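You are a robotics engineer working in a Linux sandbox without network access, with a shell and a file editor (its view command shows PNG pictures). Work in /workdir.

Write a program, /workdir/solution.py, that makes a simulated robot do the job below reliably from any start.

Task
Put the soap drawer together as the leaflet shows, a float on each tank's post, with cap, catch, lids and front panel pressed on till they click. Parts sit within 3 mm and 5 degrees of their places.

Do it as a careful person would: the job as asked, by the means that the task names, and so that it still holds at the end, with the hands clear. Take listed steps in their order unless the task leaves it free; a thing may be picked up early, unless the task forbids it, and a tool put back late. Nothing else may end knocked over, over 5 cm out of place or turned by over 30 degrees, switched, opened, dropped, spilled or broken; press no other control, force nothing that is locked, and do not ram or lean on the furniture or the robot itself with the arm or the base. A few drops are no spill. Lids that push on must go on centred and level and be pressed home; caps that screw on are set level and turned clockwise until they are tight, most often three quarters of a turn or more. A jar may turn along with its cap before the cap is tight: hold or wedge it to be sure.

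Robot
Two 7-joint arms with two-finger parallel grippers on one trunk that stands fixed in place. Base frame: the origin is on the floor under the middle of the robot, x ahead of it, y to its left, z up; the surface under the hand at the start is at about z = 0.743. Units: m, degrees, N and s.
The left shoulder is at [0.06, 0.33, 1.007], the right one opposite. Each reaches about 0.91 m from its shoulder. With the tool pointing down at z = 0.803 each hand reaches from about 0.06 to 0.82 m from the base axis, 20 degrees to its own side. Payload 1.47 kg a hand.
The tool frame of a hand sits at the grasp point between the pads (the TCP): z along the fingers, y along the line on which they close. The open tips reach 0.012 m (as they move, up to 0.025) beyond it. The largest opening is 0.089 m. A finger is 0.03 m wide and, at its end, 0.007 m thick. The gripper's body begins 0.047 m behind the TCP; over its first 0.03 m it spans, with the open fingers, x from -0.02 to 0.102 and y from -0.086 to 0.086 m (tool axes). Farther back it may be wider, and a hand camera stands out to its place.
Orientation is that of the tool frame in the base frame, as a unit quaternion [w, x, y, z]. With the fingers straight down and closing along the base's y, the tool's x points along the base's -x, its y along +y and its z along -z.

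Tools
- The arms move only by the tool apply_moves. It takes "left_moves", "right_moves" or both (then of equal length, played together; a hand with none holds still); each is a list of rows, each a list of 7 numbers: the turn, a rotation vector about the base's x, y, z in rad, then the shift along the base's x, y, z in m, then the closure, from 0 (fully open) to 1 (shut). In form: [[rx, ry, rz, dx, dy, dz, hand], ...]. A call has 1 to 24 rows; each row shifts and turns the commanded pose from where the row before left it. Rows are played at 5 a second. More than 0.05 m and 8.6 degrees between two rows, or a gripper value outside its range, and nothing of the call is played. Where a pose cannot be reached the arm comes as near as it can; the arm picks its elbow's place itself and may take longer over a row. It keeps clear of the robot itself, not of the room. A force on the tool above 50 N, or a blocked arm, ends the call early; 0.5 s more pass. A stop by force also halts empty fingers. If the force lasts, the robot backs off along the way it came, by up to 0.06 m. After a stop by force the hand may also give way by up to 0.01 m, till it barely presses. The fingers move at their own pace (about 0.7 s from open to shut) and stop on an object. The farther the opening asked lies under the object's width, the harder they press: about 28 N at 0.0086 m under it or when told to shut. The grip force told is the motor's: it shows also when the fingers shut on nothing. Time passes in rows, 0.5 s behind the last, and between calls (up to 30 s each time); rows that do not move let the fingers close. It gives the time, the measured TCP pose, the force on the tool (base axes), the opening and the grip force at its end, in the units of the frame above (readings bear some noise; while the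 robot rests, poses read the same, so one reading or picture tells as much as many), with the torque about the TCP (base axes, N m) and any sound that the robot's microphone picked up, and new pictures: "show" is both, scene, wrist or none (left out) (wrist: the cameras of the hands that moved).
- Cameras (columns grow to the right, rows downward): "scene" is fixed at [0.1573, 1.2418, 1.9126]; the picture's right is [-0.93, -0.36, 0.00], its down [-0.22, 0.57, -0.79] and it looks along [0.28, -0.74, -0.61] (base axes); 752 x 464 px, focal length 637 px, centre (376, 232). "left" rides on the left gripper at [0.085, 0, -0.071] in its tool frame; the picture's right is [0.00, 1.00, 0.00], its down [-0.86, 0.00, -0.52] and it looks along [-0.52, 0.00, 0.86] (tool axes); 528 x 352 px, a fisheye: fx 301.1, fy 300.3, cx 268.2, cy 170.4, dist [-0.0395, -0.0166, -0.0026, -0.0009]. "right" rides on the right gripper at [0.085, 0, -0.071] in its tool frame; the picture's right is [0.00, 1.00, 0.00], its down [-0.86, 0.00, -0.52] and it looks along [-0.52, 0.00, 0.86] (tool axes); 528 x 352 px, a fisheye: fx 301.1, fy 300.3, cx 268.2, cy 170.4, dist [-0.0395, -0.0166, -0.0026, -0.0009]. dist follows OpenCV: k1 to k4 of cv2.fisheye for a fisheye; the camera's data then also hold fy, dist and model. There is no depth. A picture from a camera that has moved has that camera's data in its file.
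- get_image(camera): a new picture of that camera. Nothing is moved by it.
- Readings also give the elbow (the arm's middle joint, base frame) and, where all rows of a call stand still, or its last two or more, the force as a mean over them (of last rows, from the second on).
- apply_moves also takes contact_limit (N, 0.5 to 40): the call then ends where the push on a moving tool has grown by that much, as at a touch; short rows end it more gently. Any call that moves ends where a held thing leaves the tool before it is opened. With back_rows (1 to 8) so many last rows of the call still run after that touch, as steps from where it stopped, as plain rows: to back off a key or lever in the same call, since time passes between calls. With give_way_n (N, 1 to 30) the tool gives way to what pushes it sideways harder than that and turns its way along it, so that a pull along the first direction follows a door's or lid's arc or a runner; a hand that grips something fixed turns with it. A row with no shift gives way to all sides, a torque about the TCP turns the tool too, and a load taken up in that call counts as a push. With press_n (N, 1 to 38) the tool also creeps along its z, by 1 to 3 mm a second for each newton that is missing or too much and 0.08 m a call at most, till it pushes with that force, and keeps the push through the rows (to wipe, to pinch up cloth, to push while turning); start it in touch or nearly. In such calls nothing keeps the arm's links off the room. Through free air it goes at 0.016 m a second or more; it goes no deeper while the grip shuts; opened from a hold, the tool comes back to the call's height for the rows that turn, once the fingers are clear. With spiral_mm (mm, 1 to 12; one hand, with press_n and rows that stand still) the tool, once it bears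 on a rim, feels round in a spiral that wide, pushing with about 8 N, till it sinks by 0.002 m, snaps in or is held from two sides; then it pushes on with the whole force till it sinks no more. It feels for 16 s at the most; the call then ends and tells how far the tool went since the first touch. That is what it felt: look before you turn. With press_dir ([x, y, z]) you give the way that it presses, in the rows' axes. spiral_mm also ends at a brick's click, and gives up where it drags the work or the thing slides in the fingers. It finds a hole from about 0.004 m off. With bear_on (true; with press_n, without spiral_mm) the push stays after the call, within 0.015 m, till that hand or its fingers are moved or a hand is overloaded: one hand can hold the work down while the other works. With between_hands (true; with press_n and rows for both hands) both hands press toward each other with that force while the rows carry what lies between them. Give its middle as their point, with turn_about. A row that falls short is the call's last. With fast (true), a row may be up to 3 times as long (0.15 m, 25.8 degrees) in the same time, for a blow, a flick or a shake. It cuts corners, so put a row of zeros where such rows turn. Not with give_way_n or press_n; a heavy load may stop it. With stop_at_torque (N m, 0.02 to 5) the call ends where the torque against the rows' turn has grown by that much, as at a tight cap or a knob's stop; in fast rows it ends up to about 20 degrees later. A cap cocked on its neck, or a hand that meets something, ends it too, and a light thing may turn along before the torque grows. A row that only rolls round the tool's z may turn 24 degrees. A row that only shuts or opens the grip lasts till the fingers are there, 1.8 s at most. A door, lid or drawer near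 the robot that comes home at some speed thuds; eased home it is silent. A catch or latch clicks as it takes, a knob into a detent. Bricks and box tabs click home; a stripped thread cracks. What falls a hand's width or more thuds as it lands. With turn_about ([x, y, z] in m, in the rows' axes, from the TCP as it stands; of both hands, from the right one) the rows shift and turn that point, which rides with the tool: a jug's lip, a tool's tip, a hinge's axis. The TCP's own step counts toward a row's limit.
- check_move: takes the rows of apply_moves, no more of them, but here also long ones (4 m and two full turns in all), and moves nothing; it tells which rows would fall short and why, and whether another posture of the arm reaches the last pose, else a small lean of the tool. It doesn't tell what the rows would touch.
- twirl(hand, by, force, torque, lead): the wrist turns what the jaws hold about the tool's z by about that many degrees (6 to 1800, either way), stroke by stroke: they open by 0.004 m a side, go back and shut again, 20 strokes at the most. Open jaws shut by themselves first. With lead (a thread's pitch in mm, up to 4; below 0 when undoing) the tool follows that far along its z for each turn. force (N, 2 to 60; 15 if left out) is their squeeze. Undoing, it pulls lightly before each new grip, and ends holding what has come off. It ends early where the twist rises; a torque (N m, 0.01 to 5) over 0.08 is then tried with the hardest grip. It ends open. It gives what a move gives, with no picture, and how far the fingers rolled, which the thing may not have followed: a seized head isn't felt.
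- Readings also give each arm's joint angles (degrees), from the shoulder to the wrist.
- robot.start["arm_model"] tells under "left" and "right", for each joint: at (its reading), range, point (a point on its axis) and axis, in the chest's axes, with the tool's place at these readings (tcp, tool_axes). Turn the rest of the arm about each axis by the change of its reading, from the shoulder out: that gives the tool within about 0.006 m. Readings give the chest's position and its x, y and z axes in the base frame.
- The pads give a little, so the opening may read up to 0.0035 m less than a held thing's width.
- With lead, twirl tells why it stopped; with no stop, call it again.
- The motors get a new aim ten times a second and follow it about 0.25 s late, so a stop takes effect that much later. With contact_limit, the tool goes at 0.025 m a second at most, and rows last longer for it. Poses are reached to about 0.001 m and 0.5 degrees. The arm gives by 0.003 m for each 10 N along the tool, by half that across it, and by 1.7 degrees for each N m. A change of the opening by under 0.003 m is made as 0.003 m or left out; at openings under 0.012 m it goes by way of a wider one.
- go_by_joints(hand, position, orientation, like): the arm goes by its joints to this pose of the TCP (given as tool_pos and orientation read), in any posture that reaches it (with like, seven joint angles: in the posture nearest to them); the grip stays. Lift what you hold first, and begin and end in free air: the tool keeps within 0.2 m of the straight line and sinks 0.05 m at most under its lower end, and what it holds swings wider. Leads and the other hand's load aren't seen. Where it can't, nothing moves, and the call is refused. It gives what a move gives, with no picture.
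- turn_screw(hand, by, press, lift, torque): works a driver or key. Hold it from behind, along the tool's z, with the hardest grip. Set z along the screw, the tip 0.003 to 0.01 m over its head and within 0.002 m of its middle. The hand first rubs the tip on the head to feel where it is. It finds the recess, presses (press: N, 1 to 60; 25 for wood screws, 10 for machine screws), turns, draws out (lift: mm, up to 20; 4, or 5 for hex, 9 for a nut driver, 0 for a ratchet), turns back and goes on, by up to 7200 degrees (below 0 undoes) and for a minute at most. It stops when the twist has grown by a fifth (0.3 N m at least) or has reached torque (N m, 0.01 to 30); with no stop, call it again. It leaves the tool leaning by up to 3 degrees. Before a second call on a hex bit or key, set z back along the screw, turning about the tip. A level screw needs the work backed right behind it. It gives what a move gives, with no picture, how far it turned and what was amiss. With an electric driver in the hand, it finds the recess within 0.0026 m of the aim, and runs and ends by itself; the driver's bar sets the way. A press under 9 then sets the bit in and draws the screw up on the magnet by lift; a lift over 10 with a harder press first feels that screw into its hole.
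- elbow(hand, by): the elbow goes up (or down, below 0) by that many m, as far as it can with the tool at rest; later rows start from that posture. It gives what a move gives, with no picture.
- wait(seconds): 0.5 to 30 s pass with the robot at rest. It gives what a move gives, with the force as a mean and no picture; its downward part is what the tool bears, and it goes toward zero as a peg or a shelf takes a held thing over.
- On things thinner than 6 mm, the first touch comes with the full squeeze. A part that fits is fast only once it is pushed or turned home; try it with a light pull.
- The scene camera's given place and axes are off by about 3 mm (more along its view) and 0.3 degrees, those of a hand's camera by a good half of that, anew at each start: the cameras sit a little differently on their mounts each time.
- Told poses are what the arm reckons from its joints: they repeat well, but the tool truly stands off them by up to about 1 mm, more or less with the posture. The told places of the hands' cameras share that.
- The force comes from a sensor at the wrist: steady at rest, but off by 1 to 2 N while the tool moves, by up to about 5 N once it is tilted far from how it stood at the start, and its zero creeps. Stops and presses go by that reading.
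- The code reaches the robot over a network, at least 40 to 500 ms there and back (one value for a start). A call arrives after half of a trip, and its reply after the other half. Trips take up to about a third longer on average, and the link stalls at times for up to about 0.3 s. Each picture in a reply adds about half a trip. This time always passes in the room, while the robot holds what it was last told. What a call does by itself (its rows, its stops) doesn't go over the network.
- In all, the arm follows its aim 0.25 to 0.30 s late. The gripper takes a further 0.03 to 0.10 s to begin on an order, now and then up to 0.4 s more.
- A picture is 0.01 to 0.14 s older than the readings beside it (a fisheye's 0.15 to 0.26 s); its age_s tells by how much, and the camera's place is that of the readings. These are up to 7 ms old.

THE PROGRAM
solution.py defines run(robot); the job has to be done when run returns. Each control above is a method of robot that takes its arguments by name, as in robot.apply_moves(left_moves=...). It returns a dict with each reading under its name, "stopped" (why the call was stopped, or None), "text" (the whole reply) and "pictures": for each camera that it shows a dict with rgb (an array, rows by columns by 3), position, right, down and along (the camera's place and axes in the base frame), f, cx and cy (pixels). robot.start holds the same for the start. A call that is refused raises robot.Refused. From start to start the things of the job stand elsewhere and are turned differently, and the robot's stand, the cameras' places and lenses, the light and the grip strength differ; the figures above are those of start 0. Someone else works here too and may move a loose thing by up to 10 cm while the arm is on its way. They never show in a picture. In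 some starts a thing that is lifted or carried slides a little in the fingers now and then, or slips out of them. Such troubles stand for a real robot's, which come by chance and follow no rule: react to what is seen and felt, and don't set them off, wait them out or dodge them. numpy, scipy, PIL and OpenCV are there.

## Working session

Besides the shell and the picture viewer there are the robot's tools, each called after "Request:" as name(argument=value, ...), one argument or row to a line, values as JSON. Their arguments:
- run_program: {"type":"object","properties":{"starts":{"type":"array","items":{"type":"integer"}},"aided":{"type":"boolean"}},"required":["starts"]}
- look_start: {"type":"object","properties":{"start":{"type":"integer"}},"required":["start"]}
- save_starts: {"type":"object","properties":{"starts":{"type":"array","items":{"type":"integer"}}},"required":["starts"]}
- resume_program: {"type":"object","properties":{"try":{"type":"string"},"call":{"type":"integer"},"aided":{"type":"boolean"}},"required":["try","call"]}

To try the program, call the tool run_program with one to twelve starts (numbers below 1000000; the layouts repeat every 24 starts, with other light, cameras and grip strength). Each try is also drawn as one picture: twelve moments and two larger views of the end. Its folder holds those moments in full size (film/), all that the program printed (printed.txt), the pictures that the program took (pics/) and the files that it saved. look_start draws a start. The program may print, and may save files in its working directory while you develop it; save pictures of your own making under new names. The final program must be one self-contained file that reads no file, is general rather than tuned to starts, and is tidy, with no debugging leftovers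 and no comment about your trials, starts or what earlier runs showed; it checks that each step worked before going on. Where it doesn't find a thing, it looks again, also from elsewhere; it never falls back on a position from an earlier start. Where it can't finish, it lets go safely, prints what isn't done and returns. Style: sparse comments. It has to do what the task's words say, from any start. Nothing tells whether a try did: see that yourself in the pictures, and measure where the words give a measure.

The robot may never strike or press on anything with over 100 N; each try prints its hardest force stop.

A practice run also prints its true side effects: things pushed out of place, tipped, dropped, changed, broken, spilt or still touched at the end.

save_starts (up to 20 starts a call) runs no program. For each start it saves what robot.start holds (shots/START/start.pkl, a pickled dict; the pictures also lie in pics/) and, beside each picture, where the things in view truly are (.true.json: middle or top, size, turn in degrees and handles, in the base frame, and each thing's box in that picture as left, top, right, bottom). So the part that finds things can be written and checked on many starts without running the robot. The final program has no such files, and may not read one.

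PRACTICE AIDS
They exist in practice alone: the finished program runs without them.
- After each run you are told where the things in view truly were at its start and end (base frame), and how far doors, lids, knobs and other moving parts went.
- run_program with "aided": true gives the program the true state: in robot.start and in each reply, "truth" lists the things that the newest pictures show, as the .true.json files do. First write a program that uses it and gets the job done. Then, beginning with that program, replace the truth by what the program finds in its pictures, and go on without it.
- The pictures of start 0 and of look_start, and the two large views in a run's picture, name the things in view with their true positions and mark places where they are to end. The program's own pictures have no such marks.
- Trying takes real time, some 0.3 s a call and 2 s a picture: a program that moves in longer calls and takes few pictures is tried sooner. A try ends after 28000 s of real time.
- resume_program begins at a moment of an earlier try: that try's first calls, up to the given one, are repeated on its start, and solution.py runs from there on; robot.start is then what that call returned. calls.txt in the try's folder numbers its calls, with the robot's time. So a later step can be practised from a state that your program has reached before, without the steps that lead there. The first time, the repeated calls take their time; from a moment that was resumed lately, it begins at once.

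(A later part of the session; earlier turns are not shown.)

```bash
cd /workdir && cat src/10_*.py src/2*.py src/3*.py
```

```text
"""Put the soap drawer together: cap, catch, flap, tanks, floats, lids, front panel."""
import contextlib
import copy
import functools
import itertools

import cv2
import numpy as np
from scipy.ndimage import maximum_filter1d
from scipy.spatial.transform import Rotation

MM = 0.001
UP = np.array([0.0, 0.0, 1.0])
HANDS = ('left', 'right')


# ---------------------------------------------------------------- poses (4 x 4)

def unit(v):
    v = np.asarray(v, float)
    return v / np.maximum(np.linalg.norm(v, axis=-1, keepdims=True), 1e-12)


def dot(a, b):
    return (a * b).sum(-1)


def ramp(value, low, high):
    return np.clip((value - low) / (high - low), 0, 1)


def grid(*axes):
    return np.stack(np.meshgrid(*axes, indexing='ij'), -1).reshape(-1, len(axes))


def wrap(degrees):
    return (degrees + 180) % 360 - 180


def pose(R=np.eye(3), p=(0, 0, 0)):
    T = np.zeros(np.broadcast_shapes(R.shape[:-2], np.shape(p)[:-1]) + (4, 4))
    T[..., :3, :3], T[..., :3, 3], T[..., 3, 3] = R, p, 1
    return T


def shift(x, y, z):
    return pose(p=(x, y, z))


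def spin(rotvec):
    return pose(Rotation.from_rotvec(rotvec).as_matrix())


def turn(axis, degrees):
    return spin(np.multiply.outer(np.radians(degrees), np.eye(3)['xyz'.index(axis)]))


def about(point, T):
    return pose(p=point) @ T @ pose(p=-np.asarray(point))


def inv(T):
    return np.linalg.inv(T)


def carry(T, points):
    place = T[:3, 3] if T.ndim == 2 else T[..., None, :3, 3]
    return points @ np.swapaxes(T[..., :3, :3], -1, -2) + place


def moved(T, step):
    T = T.copy()
    T[..., :3, 3] += step
    return T


def nudge(x, pivot=(0, 0, 0)):
    """A turn by x[3:] about the pivot and a shift by x[:3]."""
    return moved(about(pivot, spin(x[..., 3:])), x[..., :3])


def rotvec(R):
    return Rotation.from_matrix(R[:3, :3]).as_rotvec()


def apart(A, B):
    """Distance and angle in degrees between two poses."""
    cos = ((A[..., :3, :3] * B[..., :3, :3]).sum((-1, -2)) - 1) / 2
    return np.linalg.norm(A[..., :3, 3] - B[..., :3, 3], axis=-1), np.degrees(np.arccos(np.clip(cos, -1, 1)))


def heading(T):
    return np.degrees(np.arctan2(T[1, 0], T[0, 0]))


def lean(T):
    return np.degrees(np.arccos(np.clip(T[..., 2, 2], -1, 1)))


def swing(a, b):
    """The shortest rotation vector that takes direction a to b."""
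    axis = np.cross(a, b)
    return unit(axis) * np.arctan2(np.linalg.norm(axis), a @ b)


# ---------------------------------------------------------------- solids

def box(x0, x1, y0, y1, z0, z1):
    return (min(x0, x1), min(y0, y1), z0), (max(x0, x1), max(y0, y1), z1), False


def rod(x, y, radius, z0, z1):
    return (x - radius, y - radius, z0), (x + radius, y + radius, z1), True


def pair(x0, x1, *rest):
    return [box(x0, x1, *rest), box(-x0, -x1, *rest)]


class Solid:
    """A union of boxes and upright rods, given in mm, with sample points on its edges and on flat marks."""

    def __init__(self, pieces, step=3.0, marks=()):
        every = list(pieces) + list(marks)
        self.count = len(pieces)
        self.lo = np.array([p[0] for p in every]) * MM
        self.hi = np.array([p[1] for p in every]) * MM
        self.round = np.array([p[2] for p in every])
        self.mid, self.half = (self.lo + self.hi) / 2, (self.hi - self.lo) / 2
        self.centre = (self.lo.min(0) + self.hi.max(0)) / 2
        self.radius = np.linalg.norm(self.hi.max(0) - self.centre)
        self.step = step * MM
        points, ways, owner = map(np.concatenate, zip(*(self._edges(k) for k in range(len(every)))))
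        across = np.where(np.abs(ways[:, 2:]) > 0.5, [1.0, 0, 0], np.cross(ways, UP))
        third = np.cross(ways, across)
        filled = sum(self.distance(points + 0.15 * MM * (a * across + b * third)) < 0
                     for a in (-1, 1) for b in (-1, 1))
        keep = (filled == 1) | (owner >= self.count)
        keep = np.flatnonzero(keep)[np.unique(points[keep].round(6), axis=0, return_index=True)[1]]
        self.points, self.ways = points[keep], ways[keep]

    def _along(self, k, axis):
        n = int(round(2 * self.half[k, axis] / self.step))
        return ((np.arange(n) + 0.5) / max(n, 1) * 2 - 1)[:, None] * np.eye(3)[axis] * self.half[k]

    def _edges(self, k):
        points, ways = [], []
        if self.round[k]:
            a = np.linspace(0, 2 * np.pi, max(12, int(2 * np.pi * self.half[k, 0] / self.step)), endpoint=False)
            for z in (-1, 1):
                points.append(self.mid[k] + np.c_[np.cos(a), np.sin(a), 0 * a + z] * self.half[k])
                ways.append(np.c_[-np.sin(a), np.cos(a), 0 * a])
        else:
            for axis in range(3):
                for signs in itertools.product((-1, 1), repeat=2):
                    line = self.mid[k] + np.insert(signs, axis, 0) * self.half[k] + self._along(k, axis)
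                    points.append(line)
                    ways.append(0 * line + np.eye(3)[axis])
        points = np.concatenate(points)
        return points, np.concatenate(ways), np.full(len(points), k)

    def distance(self, points):
        """Signed distance from points to the solid."""
        least = np.full(points.shape[:-1], np.inf)
        for k in range(self.count):
            d = np.abs(points - self.mid[k])
            x, y, z = (d[..., i] - self.half[k, i] for i in range(3))
            if self.round[k]:
                x, y = np.hypot(d[..., 0], d[..., 1]) - self.half[k, 0], -1.0
            outside = np.sqrt(np.maximum(x, 0) ** 2 + np.maximum(y, 0) ** 2 + np.maximum(z, 0) ** 2)
            least = np.minimum(least, outside + np.minimum(np.maximum(np.maximum(x, y), z), 0))
        return least

    def depth(self, eye, rays, grow=0.0):
        """How far each unit ray from the eye goes till it meets the solid."""
        eye, rays = np.moveaxis(eye, -1, 0).astype(np.float32), np.moveaxis(rays, -1, 0).astype(np.float32, 'C')
        slope = 1 / np.where(rays == 0, np.float32(1e-9), rays)
        nearest = np.full(rays.shape[1:], np.inf, np.float32)
        for k in range(self.count):
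            half = (self.half[k] + grow).tolist()
            o = [eye[i] - float(self.mid[k, i]) for i in range(3)]
            spans = [(-o[i] * slope[i], half[i] * np.abs(slope[i])) for i in range(2 * self.round[k], 3)]
            if self.round[k]:
                flat = rays[0] ** 2 + rays[1] ** 2 + 1e-12
                chord = flat * half[0] ** 2 - (rays[0] * o[1] - rays[1] * o[0]) ** 2
                spans.append((-(rays[0] * o[0] + rays[1] * o[1]) / flat, np.sign(chord) * np.sqrt(np.abs(chord)) / flat))
            enter = functools.reduce(np.maximum, [middle - width for middle, width in spans])
            leave = functools.reduce(np.minimum, [middle + width for middle, width in spans])
            nearest = np.where((enter < leave) & (leave > 0), np.minimum(nearest, enter), nearest)
        return nearest

    def outline(self, eye):
        """The edge points seen from the eye, and the directions of their edges."""
        found = [(self.points, self.ways)]
        for k in np.flatnonzero(self.round[:self.count]):
            o, r = (eye - self.mid[k])[:2], self.half[k, 0]
            if np.linalg.norm(o) > 1.05 * r:
                for a in np.arctan2(o[1], o[0]) + np.array([-1, 1]) * np.arccos(r / np.linalg.norm(o)):
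                    line = self.mid[k] + r * np.array([np.cos(a), np.sin(a), 0]) + self._along(k, 2)
                    found.append((line, 0 * line + UP))
        points, ways = map(np.concatenate, zip(*found))
        seen = self.depth(eye, unit(points - eye), -0.1 * MM) > np.linalg.norm(points - eye, axis=1)
        return points[seen], ways[seen]


# ---------------------------------------------------------------- the parts
# Each part's frame has its origin in the middle of its underside, y toward the back of the drawer.

ONE = np.eye(4)[None]
HALF_TURN = turn('z', [0, 180])
ROUND = turn('z', np.arange(0, 360, 15))
FLIPS = np.array([np.eye(4)] + [turn(axis, 180) for axis in 'zxy'])
FACES = np.r_[turn('x', [0, 90, -90, 180]), turn('y', [90, -90])]


class Kind:
    """solid: all its edges; hull: its coloured outline; rests: how it can lie on a table, upright first;
    same: turns that change nothing; twins: turns that change only details;
    shades: what tells twins apart, as (a face's normal, dark points on it, light points on it);
    handles: (piece, axis along which the fingers close, how unwelcome)."""

    def __init__(self, pieces, hull=None, marks=(), rests=ONE, same=ONE, twins=ONE, shades=(), handles=(), clicks=False):
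        self.hull = Solid(hull or pieces, 6.0)
        self.solid = Solid(pieces, 1.5 + 20 * self.hull.radius, marks)
        self.centre, self.radius = self.hull.centre, self.hull.radius
        self.same, self.twins = same, about(self.centre, twins)
        self.shades, self.handles, self.clicks = shades, handles, clicks
        self.rests = np.array([self.grounded(R @ shift(*-self.centre), 0) for R in rests])

    def grounded(self, T, level):
        return moved(T, UP * (level - carry(T, self.solid.points)[:, 2].min()))


FLOOR, RIM = 4.3, 42.2
DRAWER = Kind(
    [box(-93, 93, -112, 112, 0, FLOOR), box(-93, 93, 109, 112, 0, RIM), box(-93, 93, -87.7, -85.1, 0, RIM),
     box(-39, 39, 42.2, 45, 0, RIM), rod(0, 77, 4.75, 0, 29.5), box(53.2, 87, 82.4, 110, 0, 36),
     box(65.1, 75.1, 90.5, 100.5, 30, 48)]
    + pair(90.1, 93, -87.7, 112, 0, RIM) + pair(37.2, 39.9, -87, 111, 0, RIM)
    + pair(38, 92, 67.2, 70, 0, 22) + pair(38, 57.8, 67.2, 70, 0, RIM) + pair(72.1, 92, 67.2, 70, 0, RIM)
    + pair(46.1, 64.2, -102.8, -96.8, 0, 34) + pair(32, 38, -12.75, -9.5, 0, 41.5) + pair(32, 38, -5.9, -2.55, 0, 41.5),
    hull=[box(-93, 93, -112, 112, 0, FLOOR), box(-93, 93, -87.7, 112, 0, RIM)],
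    marks=pair(49.2, 81, -57.6, 42.3, FLOOR, FLOOR),
    handles=[(wall, 0, 0) for wall in pair(37.2, 39.9, -80, 40, FLOOR, RIM) + pair(90.1, 93, -60, 60, FLOOR, RIM)])
CAP = Kind(
    [rod(0, 0, 11.6, 0, 35), rod(0, 0, 21, 34.3, 37), rod(0, 0, 7.8, 36, 52)],
    rests=turn('x', [0, 74.7, 132, 180]), same=ROUND, clicks=True,
    handles=[(rod(0, 0, 7.8, 37, 52), 0, 0), (rod(0, 0, 11.6, 0, 34), 0, 0.3), (box(-9, 9, 13, 22, 34.3, 37), 2, 3)])
CATCH = Kind(
    [box(-13, 13, -12, 12, 0, 19)],
    rests=FACES, same=HALF_TURN, twins=np.r_[FACES, turn('z', 90) @ FACES].transpose(0, 2, 1), clicks=True,
    shades=[(-UP, grid([0], [0], [0]), np.r_[grid([-9, 9], [0], [0]), grid([0], [-8.5, 8.5], [0])])],
    handles=[(box(-13, 13, -12, 12, 0, 19), axis, 0) for axis in range(3)])
FLAP_PLATE, FLAP_TAB = box(-36.5, 36.5, -1.3, 1.3, 0, 45), box(-14, 14, -3, 3, 44, 60)
FLAP = Kind(
    [FLAP_PLATE, FLAP_TAB], rests=turn('x', [0, 88]), same=HALF_TURN,
    handles=[(FLAP_TAB, 1, 0), (FLAP_TAB, 0, 0.6), (FLAP_PLATE, 1, 1), (FLAP_PLATE, 0, 1.5),
             (box(-14, 14, -1.3, 1.3, 0, 60), 2, 2.5)])
TANK_BODY = box(-24.5, 24.5, -75.5, 75.5, 0, 58)
TANK_SIDES = pair(22.3, 24.5, -75.5, 75.5, 0, 58)
TANK_ENDS = [box(-24.5, 24.5, s * 73.3, s * 75.5, 0, 58) for s in (-1, 1)]
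TANK = Kind(
    [box(-24.5, 24.5, -75.5, 75.5, 0, 2.5), rod(0, 35, 3, 1, 42.7), box(-5, 5, 75, 87.5, 20, 29)] + TANK_SIDES + TANK_ENDS,
    hull=[TANK_BODY], rests=turn('y', [0, 90, -90, 180]), twins=FLIPS,
    shades=[(UP, grid([-14, 0, 14], range(-62, 63, 31), [58]),
             np.r_[grid([-23.4, 23.4], range(-62, 63, 31), [58]), grid([-24.5, 24.5], range(-66, 67, 12), [50])]),
            (UP, grid([0], [-35], [42.7]), grid([0], [35], [42.7]))],
    handles=[(TANK_BODY, 0, 0)] + [(wall, axis, 2.5) for wall in TANK_SIDES for axis in (0, 2)]
    + [(wall, 1, 2.5) for wall in TANK_ENDS])
FLOAT = Kind(
    [rod(0, 0, 14, 0, 18)], marks=[rod(0, 0, 4.2, 0, 18)], rests=turn('x', [0, 90, 180]),
    same=np.r_[ROUND, about((0, 0, 9 * MM), turn('x', 180)) @ ROUND],
    handles=[(rod(0, 0, 14, 0, 18), 0, 0)])
LID_PLATE, LID_KNOB = box(-24.5, 24.5, -75.5, 75.5, 6, 8.7), rod(0, 0, 15.8, 8, 22)
LID = Kind(
    [box(-22, 22, -73, 73, 0, 7), LID_PLATE, LID_KNOB], rests=turn('y', [0, 180]), same=HALF_TURN, clicks=True,
    handles=[(LID_KNOB, 0, 0), (LID_PLATE, 0, 3)])
PANEL_BODY = box(-103, 103, -10.2, 10.2, 0, 70)
PANEL = Kind(
    [PANEL_BODY], marks=[box(-55, 55, -10.2, -10.2, 12, 34)] + pair(45.5, 64.5, -3.5, 3.5, 0, 0),
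    rests=turn('x', [0, 90, -90, 180]), twins=FLIPS, clicks=True,
    shades=[((0, -1, 0), grid([-40, 0, 40], [-10.2], [23]), grid([-40, 0, 40], [-10.2], [50])),
            (-UP, grid([-55, 55], [0], [0]), grid([-80, -30, 30, 80], [0], [0]))],
    handles=[(PANEL_BODY, 1, 0), (PANEL_BODY, 2, 0.5)])
STAND = Kind([box(-50, 50, -27, 27, 0, 16)])
LEAFLET = Kind([box(-210, 210, 0, 5, z, z + 27) for z in range(0, 297, 27)])

MAT = 3 * MM
SLOT_FLOOR = 4 * MM
LEAFLET_LEAN = turn('x', -27)

# In the leaflet's order: name, kind, colour, what it goes on, its place there and the length of its way in (mm).
STEPS = [
    ('siphon cap', CAP, 'teal', 'drawer', (0, 77, FLOOR), 25),
    ('release catch', CATCH, 'green', 'drawer', (70.1, 95.5, 36), 12),
    ('powder flap', FLAP, 'yellow', 'drawer', (0, -7.7, FLOOR), 38),
    ('blue tank', TANK, 'blue', 'drawer', (-65, -8.9, FLOOR), 38),
    ('pink tank', TANK, 'pink', 'drawer', (65, -8.9, FLOOR), 38),
    ('float of the blue tank', FLOAT, 'orange', 'blue tank', (0, 35, 2.5), 40),
    ('float of the pink tank', FLOAT, 'orange', 'pink tank', (0, 35, 2.5), 40),
    ('blue lid', LID, 'blue', 'blue tank', (0, 0, 52), 6),
    ('pink lid', LID, 'pink', 'pink tank', (0, 0, 52), 6),
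    ('front panel', PANEL, 'white', 'drawer', (0, -99.8, 5.3), 29),
]


class Thing:
    def __init__(self, name, kind, colour, base=None, place=(0, 0, 0), way_in=0):
        self.name, self.kind, self.colour, self.base = name, kind, colour, base
        self.place, self.way_in = shift(*np.multiply(place, MM)), way_in * MM
        self.pose, self.sigma = None, ON_TABLE
        self.sure = self.mounted = self.clicked = False
        self.pushes = self.fumbles = 0

    def rides_on(self, other):
        return self.mounted and (self.base is other or self.base.rides_on(other))

    def lies_in(self, other):
        return other.kind in (DRAWER, TANK) and other.kind.hull.distance(carry(inv(other.pose), self.centre)) < 0

    @property
    def centre(self):
        return carry(self.pose, self.kind.centre)

    @property
    def seat(self):
        return self.base.pose @ self.place

    def off_seat(self, T):
        """How far a pose puts the thing's middle from its place, as a vector, and by how many degrees it is turned."""
        way = carry(T, self.kind.centre) - carry(self.seat, self.kind.centre)
        return way, apart(self.seat @ self.kind.same, T)[1].min()

    def seated(self, T):
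        way, angle = self.off_seat(T)
        return np.linalg.norm(way) < 2.5 * MM and (lean(inv(self.seat) @ T) % 176 if len(self.kind.same) > 2 else angle) < 4

    @property
    def height(self):
        return self.off_seat(self.pose)[0][2]


# ---------------------------------------------------------------- hands and arms

DOWN = pose(np.diag([-1.0, 1.0, -1.0]))
EYE = pose(np.array([[0, 1, 0], [-0.8556, 0, -0.5177], [-0.5177, 0, 0.8556]]).T, (0.085, 0, -0.071))
SHOULDER = {'left': np.array([0.06, 0.33, 1.007]), 'right': np.array([0.06, -0.33, 1.007])}
SIDE = {'left': 1, 'right': -1}
OTHER = {'left': 'right', 'right': 'left'}
WIDEST = 0.089


def tip(gap):
    """How far the finger tips reach beyond the TCP."""
    return np.sqrt(0.055 ** 2 - (0.035465 - (WIDEST - gap) / 2) ** 2) - 0.03004


def hand_pieces(gap, play=0.0):
    """The hand in its tool frame; the fingers take up the room to open by play on each side."""
    g, t, p = gap / 2 / MM, tip(gap) / MM, play / MM
    fingers = [box(-x, x, s * (g + y0), s * (g + y1 + p), z0, z1)
               for x, y0, y1, z0, z1 in ((15.3, 0, 6.5, t - 38, t), (12, 1, 12.5, t - 42, t - 9),
                                         (13, 1, 26, -50, t - 42), (7, 20, 48, -85, t - 54)) for s in (-1, 1)]
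    return fingers + [box(-27, 27, -50, 50, -62, -47), box(-38, 38, -53, 53, -135, -62),
                      box(-55, -33, -18, 18, -120, -80), box(68, 106, -15, 15, -98, -61),
                      box(38, 75, -8, 8, -135, -88), rod(0, 0, 48, -290, -135)]


@functools.cache
def hand_solid(gap, play=0.0):
    return Solid(hand_pieces(gap, play), 15.0)


@functools.cache
def fingers_solid(gap):
    return Solid(hand_pieces(gap)[:10], 30.0)


@functools.cache
def hand_points(gap, play=0.0):
    return np.r_[Solid(hand_pieces(gap, play)[:4], 4.0).points, hand_solid(gap, play).points]


def posture(hand, T):
    """Joint angles with the elbow up, and the distance from shoulder to wrist, for tool poses T."""
    x, z = T[..., :3, 0], T[..., :3, 2]
    flange = T[..., :3, 3] - 0.2468 * z - SHOULDER[hand]
    upper, lower = np.hypot(0.293, 0.0525), np.hypot(0.3425, 0.0775)
    upper_crook, lower_crook = np.arctan2(0.0525, 0.293), np.arctan2(0.0775, 0.3425)
    offset = unit(flange * [1, 1, 0])
    offset = unit(offset - z * dot(offset, z)[..., None])
    for _ in range(8):
        wrist = flange - 0.076 * offset
        stretch = np.linalg.norm(wrist, axis=-1)
        out = unit(wrist * [1, 1, 0])
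        side = np.cross(UP, out)
        bend = np.arccos(np.clip((stretch ** 2 - upper ** 2 - lower ** 2) / (2 * upper * lower), -1, 1))
        rise = np.arcsin(wrist[..., 2] / stretch) + np.arctan2(lower * np.sin(bend), upper + lower * np.cos(bend))
        slope = (rise - bend - lower_crook)[..., None]
        forearm = out * np.cos(slope) + UP * np.sin(slope)
        hinge = unit(np.cross(forearm, z) + 1e-6 * side)
        hinge = hinge * np.sign(dot(hinge, side))[..., None]
        offset = unit(offset + np.cross(z, hinge))

    def angle(a, b, axis):
        return np.arctan2(dot(np.cross(a, b), axis), dot(a, b))

    m = -SIDE[hand]
    joints = [m * np.arctan2(out[..., 1], out[..., 0]), np.pi / 2 - rise - upper_crook, 0 * bend,
              bend + upper_crook + lower_crook, m * angle(side, hinge, forearm), angle(forearm, z, hinge),
              m * angle(offset, x, z)]
    return np.degrees(np.stack(joints, -1)), stretch


def strain(hand, T):
    """How awkward tool poses are for the arm; infinite out of reach."""
    q, stretch = posture(hand, T)
    across = (carry(T, np.outer([0, -0.25], UP)) @ [-0.45, -SIDE[hand], 0]).max(-1)
    cost = 0.0
    for value, easy, limit in ((stretch, 0.605, 0.628), (stretch, 0.36, 0.23), (np.abs(q[..., 6]), 125, 166),
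                               (q[..., 5], 32, 14), (q[..., 5], 120, 150), (np.abs(q[..., 4]), 55, 85),
                               (across, -0.06, 0.06)):
        part = np.maximum((value - easy) / (limit - easy), 0)
        cost = cost + np.where(part > 1, np.inf, part ** 2)
    return cost


def tilt_and_yaw(T):
    tilt = swing(-UP, T[:3, 2])
    return tilt, heading(spin(-tilt) @ T @ DOWN)


def tool_pose(place, yaw, tilt=(0, 0, 0)):
    return shift(*place) @ spin(tilt) @ turn('z', yaw) @ DOWN


class Link:
    """The robot and its latest readings."""

    def __init__(self, robot):
        self.robot, self.reading, self.clicks = robot, robot.start, 0

    def call(self, name, **arguments):
        self.reading = getattr(self.robot, name)(**arguments)
        self.clicks += any(sound in str(self.reading.get('heard')) for sound in ('snap', 'click'))
        return self.reading


class Arm:
    def __init__(self, link, hand):
        self.link, self.hand = link, hand
        self.opening = WIDEST

    def read(self, what):
        return np.array(self.link.reading[f'{self.hand}_{what}'], float)

    @property
    def pose(self):
        return pose(Rotation.from_quat(np.roll(self.read('orientation'), -1)).as_matrix(), self.read('tool_pos'))

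    @property
    def gap(self):
        return float(self.read('finger_gap'))

    def play(self, rows, **options):
        closure = float(np.clip(1 - self.opening / WIDEST, 0, 1))
        for first in range(0, len(rows), 24):
            moves = [[*map(float, row), closure] for row in rows[first:first + 24]]
            reply = self.link.call('apply_moves', **{f'{self.hand}_moves': moves}, **options)
            if reply['stopped']:
                break
        return reply

    def rest(self, rows=1, **options):
        return self.play(np.zeros((rows, 6)), **options)

    def follow(self, poses, step=0.045, **options):
        rows, last = [], self.pose
        for T in poses:
            row = np.r_[rotvec(T @ inv(last)), T[:3, 3] - last[:3, 3]]
            n = int(max(np.linalg.norm(row[3:]) / step, np.linalg.norm(row[:3]) / 0.148)) + 1
            rows += [row / n] * n
            last = T
        return self.play(rows, **options)

    def step(self, by, **options):
        return self.follow([moved(self.pose, by)], **options)

    def trim(self, goal, tries=3):
        for _ in range(tries):
            distance, angle = apart(self.pose, goal)
            if distance < 0.35 * MM and angle < 0.25:
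                break
            self.follow([goal])

    def open(self, opening):
        self.opening = min(opening, WIDEST)
        return self.rest()

    def blend(self, goal):
        """Poses from here to the goal, rolling the way round that the wrist allows."""
        start = self.pose
        (tilt0, yaw0), (tilt1, yaw1) = tilt_and_yaw(start), tilt_and_yaw(goal)
        way, now = goal[:3, 3] - start[:3, 3], self.read('joint angles')[6]
        options = []
        for roll in wrap(yaw1 - yaw0) + np.array([0, -360, 360]):
            n = int(max(np.linalg.norm(way) / 0.036, (abs(roll) + np.degrees(np.linalg.norm(tilt1 - tilt0))) / 8)) + 1
            poses = np.array([tool_pose(start[:3, 3] + f * way, yaw0 + f * roll, tilt0 + f * (tilt1 - tilt0))
                              for f in np.linspace(0, 1, n + 1)])
            wrist = np.unwrap(np.r_[now, posture(self.hand, poses)[0][:, 6]], period=360)
            options.append((abs(wrist[-1]), poses))
        return min(options, key=lambda option: option[0])[1]

    def by_joints(self, goal):
        self.link.call('go_by_joints', hand=self.hand, position=goal[:3, 3].tolist(),
                       orientation=np.roll(Rotation.from_matrix(goal[:3, :3]).as_quat(), 1).tolist(),
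                       like=posture(self.hand, goal)[0].tolist())
```

```bash
cd /workdir && cat src/60_*.py
```

```text
# ---------------------------------------------------------------- moving about and looking

SURVEYS = [[(0.57, y, 1.09, 38) for y in (0.44, -0.37, 0.17, -0.1)],
           [(0.5, y, 1.06, 12) for y in (0.56, -0.46, 0.28, -0.22, 0.04)]]
HEADROOM = 0.088
CLEAR_LEAD = 12
ON_MAT = np.array([50 * MM, 50 * MM, 0.4 * MM, 0.002, 0.002, 1.0])


class Retry(Exception):
    """A step didn't go as planned."""


def limb(hand, T):
    """Points along an arm and at its camera."""
    place, flange = T[..., :3, 3], T[..., :3, 3] - 0.25 * T[..., :3, 2]
    return np.stack([place, (place + flange) / 2, (T @ EYE)[..., :3, 3]]
                    + [flange + f * (SHOULDER[hand] + 0.2 * UP - flange) for f in (0, 0.15, 0.3, 0.5)], -2)


def crowd(hand, poses, other):
    """Which poses of a hand bring its arm near that of the other hand."""
    gaps = limb(hand, poses)[:, :, None] - limb(OTHER[hand], other)
    return np.linalg.norm(gaps, axis=-1).min((1, 2)) < 0.125


class Bench:
    """Both arms, and what is known of the things on the table."""

    def __init__(self, robot):
        self.link = Link(robot)
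        self.arms = {hand: Arm(self.link, hand) for hand in HANDS}
        self.cameras = {hand: Camera() for hand in HANDS}
        self.table = 0.743
        self.drawer = Thing('drawer', DRAWER, 'white')
        self.leaflet, self.stand = Thing('leaflet', LEAFLET, 'white'), Thing('stand', STAND, None)
        named = {'drawer': self.drawer}
        for name, kind, colour, base, place, way_in in STEPS:
            named[name] = Thing(name, kind, colour, named[base], place, way_in)
        self.parts = list(named.values())[1:]
        self.load = self.holder = self.grip = None

    def known(self, but=None):
        return [thing for thing in (self.drawer, self.leaflet, self.stand, *self.parts)
                if thing.pose is not None and thing is not but]

    def relief(self, but=None):
        return Relief([thing for thing in self.known(but) if not thing.rides_on(but)], self.table)

    def put(self, thing, T):
        """Note a new pose of a thing, and of all that is mounted on it."""
        for part in self.parts:
            if part.mounted and part.base is thing:
                self.put(part, T @ inv(thing.pose) @ part.pose)
        thing.pose = T

    def check(self, reply):
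        """Follow the load after a move, and notice if it is gone."""
        if self.load:
            arm, thing = self.arms[self.holder], self.load
            self.put(thing, arm.pose @ inv(self.grip.tools))
            if 'left the tool' in (reply['stopped'] or '') or arm.gap < self.grip.width - 5 * MM:
                self.load = self.holder = thing.pose = None
                raise Retry(f'the {thing.name} slipped out of the fingers')
        return reply

    def travel(self, hand, goal):
        """Go to a pose over everything that is in the way."""
        arm, load = self.arms[hand], self.load if hand == self.holder else None
        if np.less(apart(arm.pose, goal), (MM, 1)).all() and (load or abs(arm.gap - arm.opening) < 3 * MM):
            return
        points = hand_points(round(max(arm.gap, arm.opening), 3))
        if load:
            points = np.r_[points, carry(inv(self.grip.tools), load.kind.solid.points)]
        relief = self.relief(load)
        for _ in range(3):
            poses = arm.blend(goal)
            need = relief.lift(poses, points, 12 * MM)
            if np.linalg.norm((goal - arm.pose)[:2, 3]) > 0.03:
                need = np.maximum(need, self.table + HEADROOM - carry(poses, points)[..., 2].min(1))
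            need = maximum_filter1d(need.clip(0), 3)
            poses[:, 2, 3] += np.minimum(np.maximum.accumulate(need), np.maximum.accumulate(need[::-1])[::-1])
            reply = self.check(arm.follow(poses[int(need[0] == 0):]))
            if need[-1] > 0 and not reply['stopped']:
                reply = self.check(arm.follow([goal], contact_limit=12))
            distance, angle = apart(arm.pose, goal)
            if distance < 6 * MM and angle < 3:
                return
            reached = np.dot([4.0, 0.02], apart(poses, arm.pose)).argmin()
            self.check(arm.follow([poses[reached], moved(poses[max(reached - 4, 0)], 0.07 * UP)]))
            if 'force' in (reply['stopped'] or ''):
                break
            self.unwind(hand)
        raise Retry(f'the {hand} hand did not get through')

    def unwind(self, hand):
        """Bring the arm back into its plain posture where it stands."""
        with contextlib.suppress(self.link.robot.Refused):
            self.arms[hand].by_joints(self.arms[hand].pose)
        self.check(self.link.reading)

    def park(self, hand):
        middle = 0.1 if self.drawer.pose is None else self.drawer.centre[1]
        goal = tool_pose((0.6, np.clip(middle + 0.7 * SIDE[hand], -0.63, 0.63), 1.0), 180, (0, -0.2, 0))
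        if apart(self.arms[hand].pose, goal)[0] > 0.02:
            self.travel(hand, goal)
            if abs(self.arms[hand].read('joint angles')[2]) > 25:
                self.unwind(hand)

    def photo(self, hand):
        arm, other = self.arms[hand], self.arms[OTHER[hand]]
        reply = self.check(arm.rest(show='wrist'))
        hands = [(fingers_solid(round(arm.gap, 3)), arm.pose), (hand_solid(round(other.gap, 3)), other.pose)]
        return View(reply['pictures'][hand], self.cameras[hand], hands, self.known())

    def viewpoint(self, thing, earlier, hands, steep, wish=None, holding=None):
        """The best place for a close view of a thing from another side than the earlier ones: cost, hand and tool
        pose. holding is the pose of the hand that holds the thing."""
        centre, points, others = thing.centre, carry(thing.pose, thing.kind.hull.points), self.known(self.load or thing)
        far = 0.17 + 0.65 * thing.kind.radius + 0.05 * bool(self.load)
        tools = moved(POINTINGS, centre - POINTINGS[:, :3, :3] @ carry(EYE, np.array([0, -0.06, 1]) * far))
        tools = tools[Relief(others + [thing], self.table).lift(tools, hand_points(WIDEST), 12 * MM) < 0]
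        eyes = (tools @ EYE)[:, :3, 3]
        sides = unit(eyes - centre)
        plain = (np.degrees(np.arcsin(sides[:, 2])) - steep) ** 2 / 600
        plain += sum(3 * ramp(sides @ unit(view.eye - centre), 0.4, 1) for view in earlier)
        blocks, options, best = [(other.kind.solid, other.pose) for other in others], [], (np.inf, None, 0)
        if self.load:
            plain += 12 * ramp(np.abs(sides @ holding[:3, 1]), 0.65, 0) ** 2
            plain[crowd(OTHER[self.holder], tools, holding)] = np.inf
            blocks.append((hand_solid(self.grip.width), holding))
        else:
            plain += sum(2 * ramp(np.abs(sides @ thing.pose[:3, :3] @ normal), 0.6, 0.2) for normal, *_ in thing.kind.shades)
        for hand in hands:
            cost = plain + strain(hand, tools)
            cost += apart(tools, self.arms[hand].pose)[1] / 180 if wish is None else (apart(tools, wish)[1] / 25) ** 2
            options += [(cost[k], hand, k) for k in np.argsort(cost)[:150]]
        for cost, hand, k in sorted(options):
            if cost < best[0] and not (self.load and crowd(hand, self.arms[hand].blend(tools[k]), holding).any()):
                sight = points - eyes[k]
                depth = np.min([solid.depth(carry(inv(T), eyes[k]), unit(sight) @ T[:3, :3]) for solid, T in blocks], axis=0)
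                best = min(best, (cost + 5 * (depth < np.linalg.norm(sight, axis=1) - 2 * MM).mean(), hand, k))
        return best[0], best[1], tools[best[2]]

    def look_from(self, hand, tool):
        self.arms[hand].opening = WIDEST
        self.travel(hand, tool)
        return self.photo(hand)

    def look_at(self, thing, earlier=(), hands=HANDS, steep=55, wish=None):
        """A close view of a thing, in a list that is empty if there is none to be had."""
        _, hand, tool = self.viewpoint(thing, earlier, hands, steep, wish)
        if not hand:
            return []
        self.park(OTHER[hand])
        return [self.look_from(hand, tool)]

    def look_at_load(self):
        """Views of the load by both hands, or none; it is turned toward the free hand if need be."""
        arm, turned, options = self.arms[self.holder], copy.copy(self.load), []
        for roll in (0, 35, -35, 70, -70):
            holding = about(self.load.centre, turn('z', roll)) @ arm.pose
            turned.pose = holding @ inv(self.grip.tools)
            cost = strain(arm.hand, holding) + abs(roll) / 35 if roll else 0
            if roll and self.relief(self.load).lift(holding[None], hand_points(self.grip.width), 12 * MM) > 0:
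                continue
            view = self.viewpoint(turned, (), [OTHER[arm.hand]], 40, holding=holding)
            options.append((cost + view[0], holding, *view[1:]))
        cost, holding, hand, tool = min(options, key=lambda option: option[0])
        note('observer', cost, apart(holding, arm.pose)[1])
        if cost == np.inf:
            return []
        self.travel(arm.hand, holding)
        return [self.photo(arm.hand), self.look_from(hand, tool)]

    def overview(self, stations):
        views = []
        for x, y, z, pitch in stations:
            hand = HANDS[y < 0]
            if self.drawer.pose is not None and self.arms[hand].pose[2, 3] < 0.98:
                self.park(hand)
            if abs(self.arms[OTHER[hand]].pose[1, 3] - y) < 0.33 or self.arms[OTHER[hand]].pose[2, 3] < 0.95:
                self.park(OTHER[hand])
            if self.arms[hand].opening < WIDEST:
                self.arms[hand].open(WIDEST)
            with contextlib.suppress(self.link.robot.Refused):
                self.arms[hand].by_joints(tool_pose((x, y, z), 180, (0, -np.radians(pitch), 0)))
            views.append(self.photo(hand))
        return views

    def first_look(self):
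        views = []
        for stations in SURVEYS:
            views += self.overview(stations)
            for camera in self.cameras.values():
                camera.balance(views)
            fit = find_drawer(self.drawer, views, self.table, [], ON_MAT + [0, 0, 0.02, 0, 0, 0])
            if fit.match > 0.5 and fit.merit > 150:
                break
        else:
            raise Retry('the drawer is nowhere in sight')
        self.drawer.pose, self.drawer.sigma, self.table = fit.pose, ON_MAT, fit.pose[2, 3] - MAT
        self.leaflet.pose = find_leaflet(views, self.table, self.drawer)
        self.find_missing(views)
        close = []
        for hand in HANDS[::-1]:
            out = self.drawer.centre - SHOULDER[hand]
            for yaw in np.degrees(np.arctan2(out[1], out[0])) + np.array([45, 180, 315]):
                close += self.look_at(self.drawer, hands=[hand], wish=tool_pose((0, 0, 0), yaw))
        fit = Fit(self.drawer, self.drawer.pose, close[-1:], self.known(), ANYHOW, FAR)
        if fit.match < 0.5 or apart(fit.pose, self.drawer.pose)[0] > 9 * MM:
            raise Retry('the drawer has moved')
        calibrate(self.drawer, views + close, self.known())
        self.table = self.drawer.pose[2, 3] - MAT
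        for thing in self.parts + [self.stand]:
            thing.pose = None
        self.find_missing(views)
        self.share_floats()
        self.drawer.sure = True

    def find_missing(self, views):
        for thing in sorted(self.parts, key=lambda part: -part.kind.radius):
            fit = None if thing.pose is not None else find_part(thing, views, self.known(), self.table)
            if fit:
                self.adopt(thing, fit, views)

    def adopt(self, thing, fit, views):
        fit, lead = best_twin(thing, fit.pose, views, self.known(), fit.sigma)
        thing.pose, thing.sigma = fit.pose, fit.sigma
        thing.sure = fit.match > 0.85 and lead > CLEAR_LEAD * (1 if lean(fit.pose) < 5 else 4) and fit.sigma is not ANYHOW
        if thing.kind is FLAP and lean(fit.pose) < 15 and fit.sigma is not ANYHOW:
            self.stand.pose = shift(*fit.pose[:2, 3], self.table) @ turn('z', heading(fit.pose))

    def track_drawer(self, views):
        """Bring the drawer's pose up to date; tells whether the views show it."""
        drawer = self.drawer
        fit = best_of(Fit(drawer, drawer.pose, views, self.known(), ON_MAT, reaches) for reaches in (NEAR[1:], FAR))
        if fit.match < 0.6 and fit.seen > 60:
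            riders = [part for part in self.parts if part.mounted or part is self.load]
            fit = best_of([fit, find_drawer(drawer, views, self.table, riders, ON_MAT)])
        note('drawer', fit.match, fit.seen, (fit.pose - drawer.pose)[:3, 3] / MM, apart(fit.pose, drawer.pose)[1], fit.spread[:2] / MM)
        shown = fit.match > 0.6 and fit.spread[:2].max() < 0.6 * MM
        if shown:
            self.put(drawer, fit.pose)
        return shown

    def register(self, view):
        """Take the arm's own error out of a view, so that it agrees with where the drawer is."""
        sigma = np.array([2 * MM] * 3 + [0.003] * 3)
        fit = best_of(Fit(self.drawer, self.drawer.pose, [view], self.known(), sigma, reaches, pose(p=view.eye))
                      for reaches in (NEAR[1:], FAR[1:]))
        if fit.match > 0.6:
            view.told = self.drawer.pose @ inv(fit.pose) @ view.told
        return view

    def review(self, views):
        """Follow the loose parts that the views show, and forget those that have left their places."""
        for thing in self.parts:
            if thing.pose is not None and not thing.mounted:
                fit = Fit(thing, thing.pose, views, self.known(), thing.sigma, FAR[1:])
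                if fit.seen < 20 + 500 * thing.kind.radius:
                    continue
                if fit.match < 0.45:
                    thing.pose = None
                elif fit.match > 0.7 and apart(fit.pose, thing.pose)[0] > 3 * MM + 3 * fit.spread[:3].max():
                    thing.pose = fit.pose

    def search(self, wanted):
        """Look over the table, then into the drawer and the tanks, till the wanted thing shows."""
        hollow = [thing for thing in self.known() if thing.kind in (DRAWER, TANK)]
        alike = [part for part in self.parts if (part.kind, part.colour) == (wanted.kind, wanted.colour) and not part.mounted]
        for place in SURVEYS[:1] + hollow + SURVEYS[1:]:
            if place in SURVEYS:
                views = self.overview(place)
                self.track_drawer(views)
                self.review(views)
            elif place.pose is not None:
                views = []
                for _ in range(3):
                    views += self.look_at(place, views, steep=70)
            self.find_missing(views)
            for part in alike:
                if part.pose is not None and not part.sure:
                    with contextlib.suppress(Retry):
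                        self.inspect(part)
            if all(part.pose is not None for part in alike):
                break
        if wanted.pose is None:
            raise Retry(f'the {wanted.name} is nowhere in sight')
        if wanted.kind is FLOAT:
            self.share_floats()

    def share_floats(self):
        """Give each tank the float that is nearer to it."""
        a, b = (part for part in self.parts if part.kind is FLOAT)
        if a.pose is None or b.pose is None or a.mounted:
            return
        far = np.array([[np.linalg.norm(part.off_seat(other.pose)[0]) for other in (a, b)] for part in (a, b)])
        if np.linalg.det(far) > 0:
            (a.pose, a.sigma, a.sure), (b.pose, b.sigma, b.sure) = (b.pose, b.sigma, b.sure), (a.pose, a.sigma, a.sure)

    def inspect(self, thing):
        """Make sure how a thing lies, by close views from several sides."""
        views = self.look_at(thing)
        for _ in range(3):
            views += self.look_at(thing, views)
            if not views:
                thing.pose = None
                raise Retry(f'the {thing.name} is out of reach')
            if self.track_drawer(views[:1]):
                views[-1] = self.register(views[-1])
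            guess, thing.pose = Fit(thing, thing.pose, views, self.known(), thing.sigma, FAR), None
            self.review(views)
            fit = find_part(thing, views, self.known(), self.table, [guess])
            if not fit:
                raise Retry(f'the {thing.name} is not where it was seen')
            self.adopt(thing, fit, views)
            if thing.sure or len(views) > 2 and len(thing.kind.twins) == 1:
                break
        thing.sure = True
        self.find_missing(views)
```

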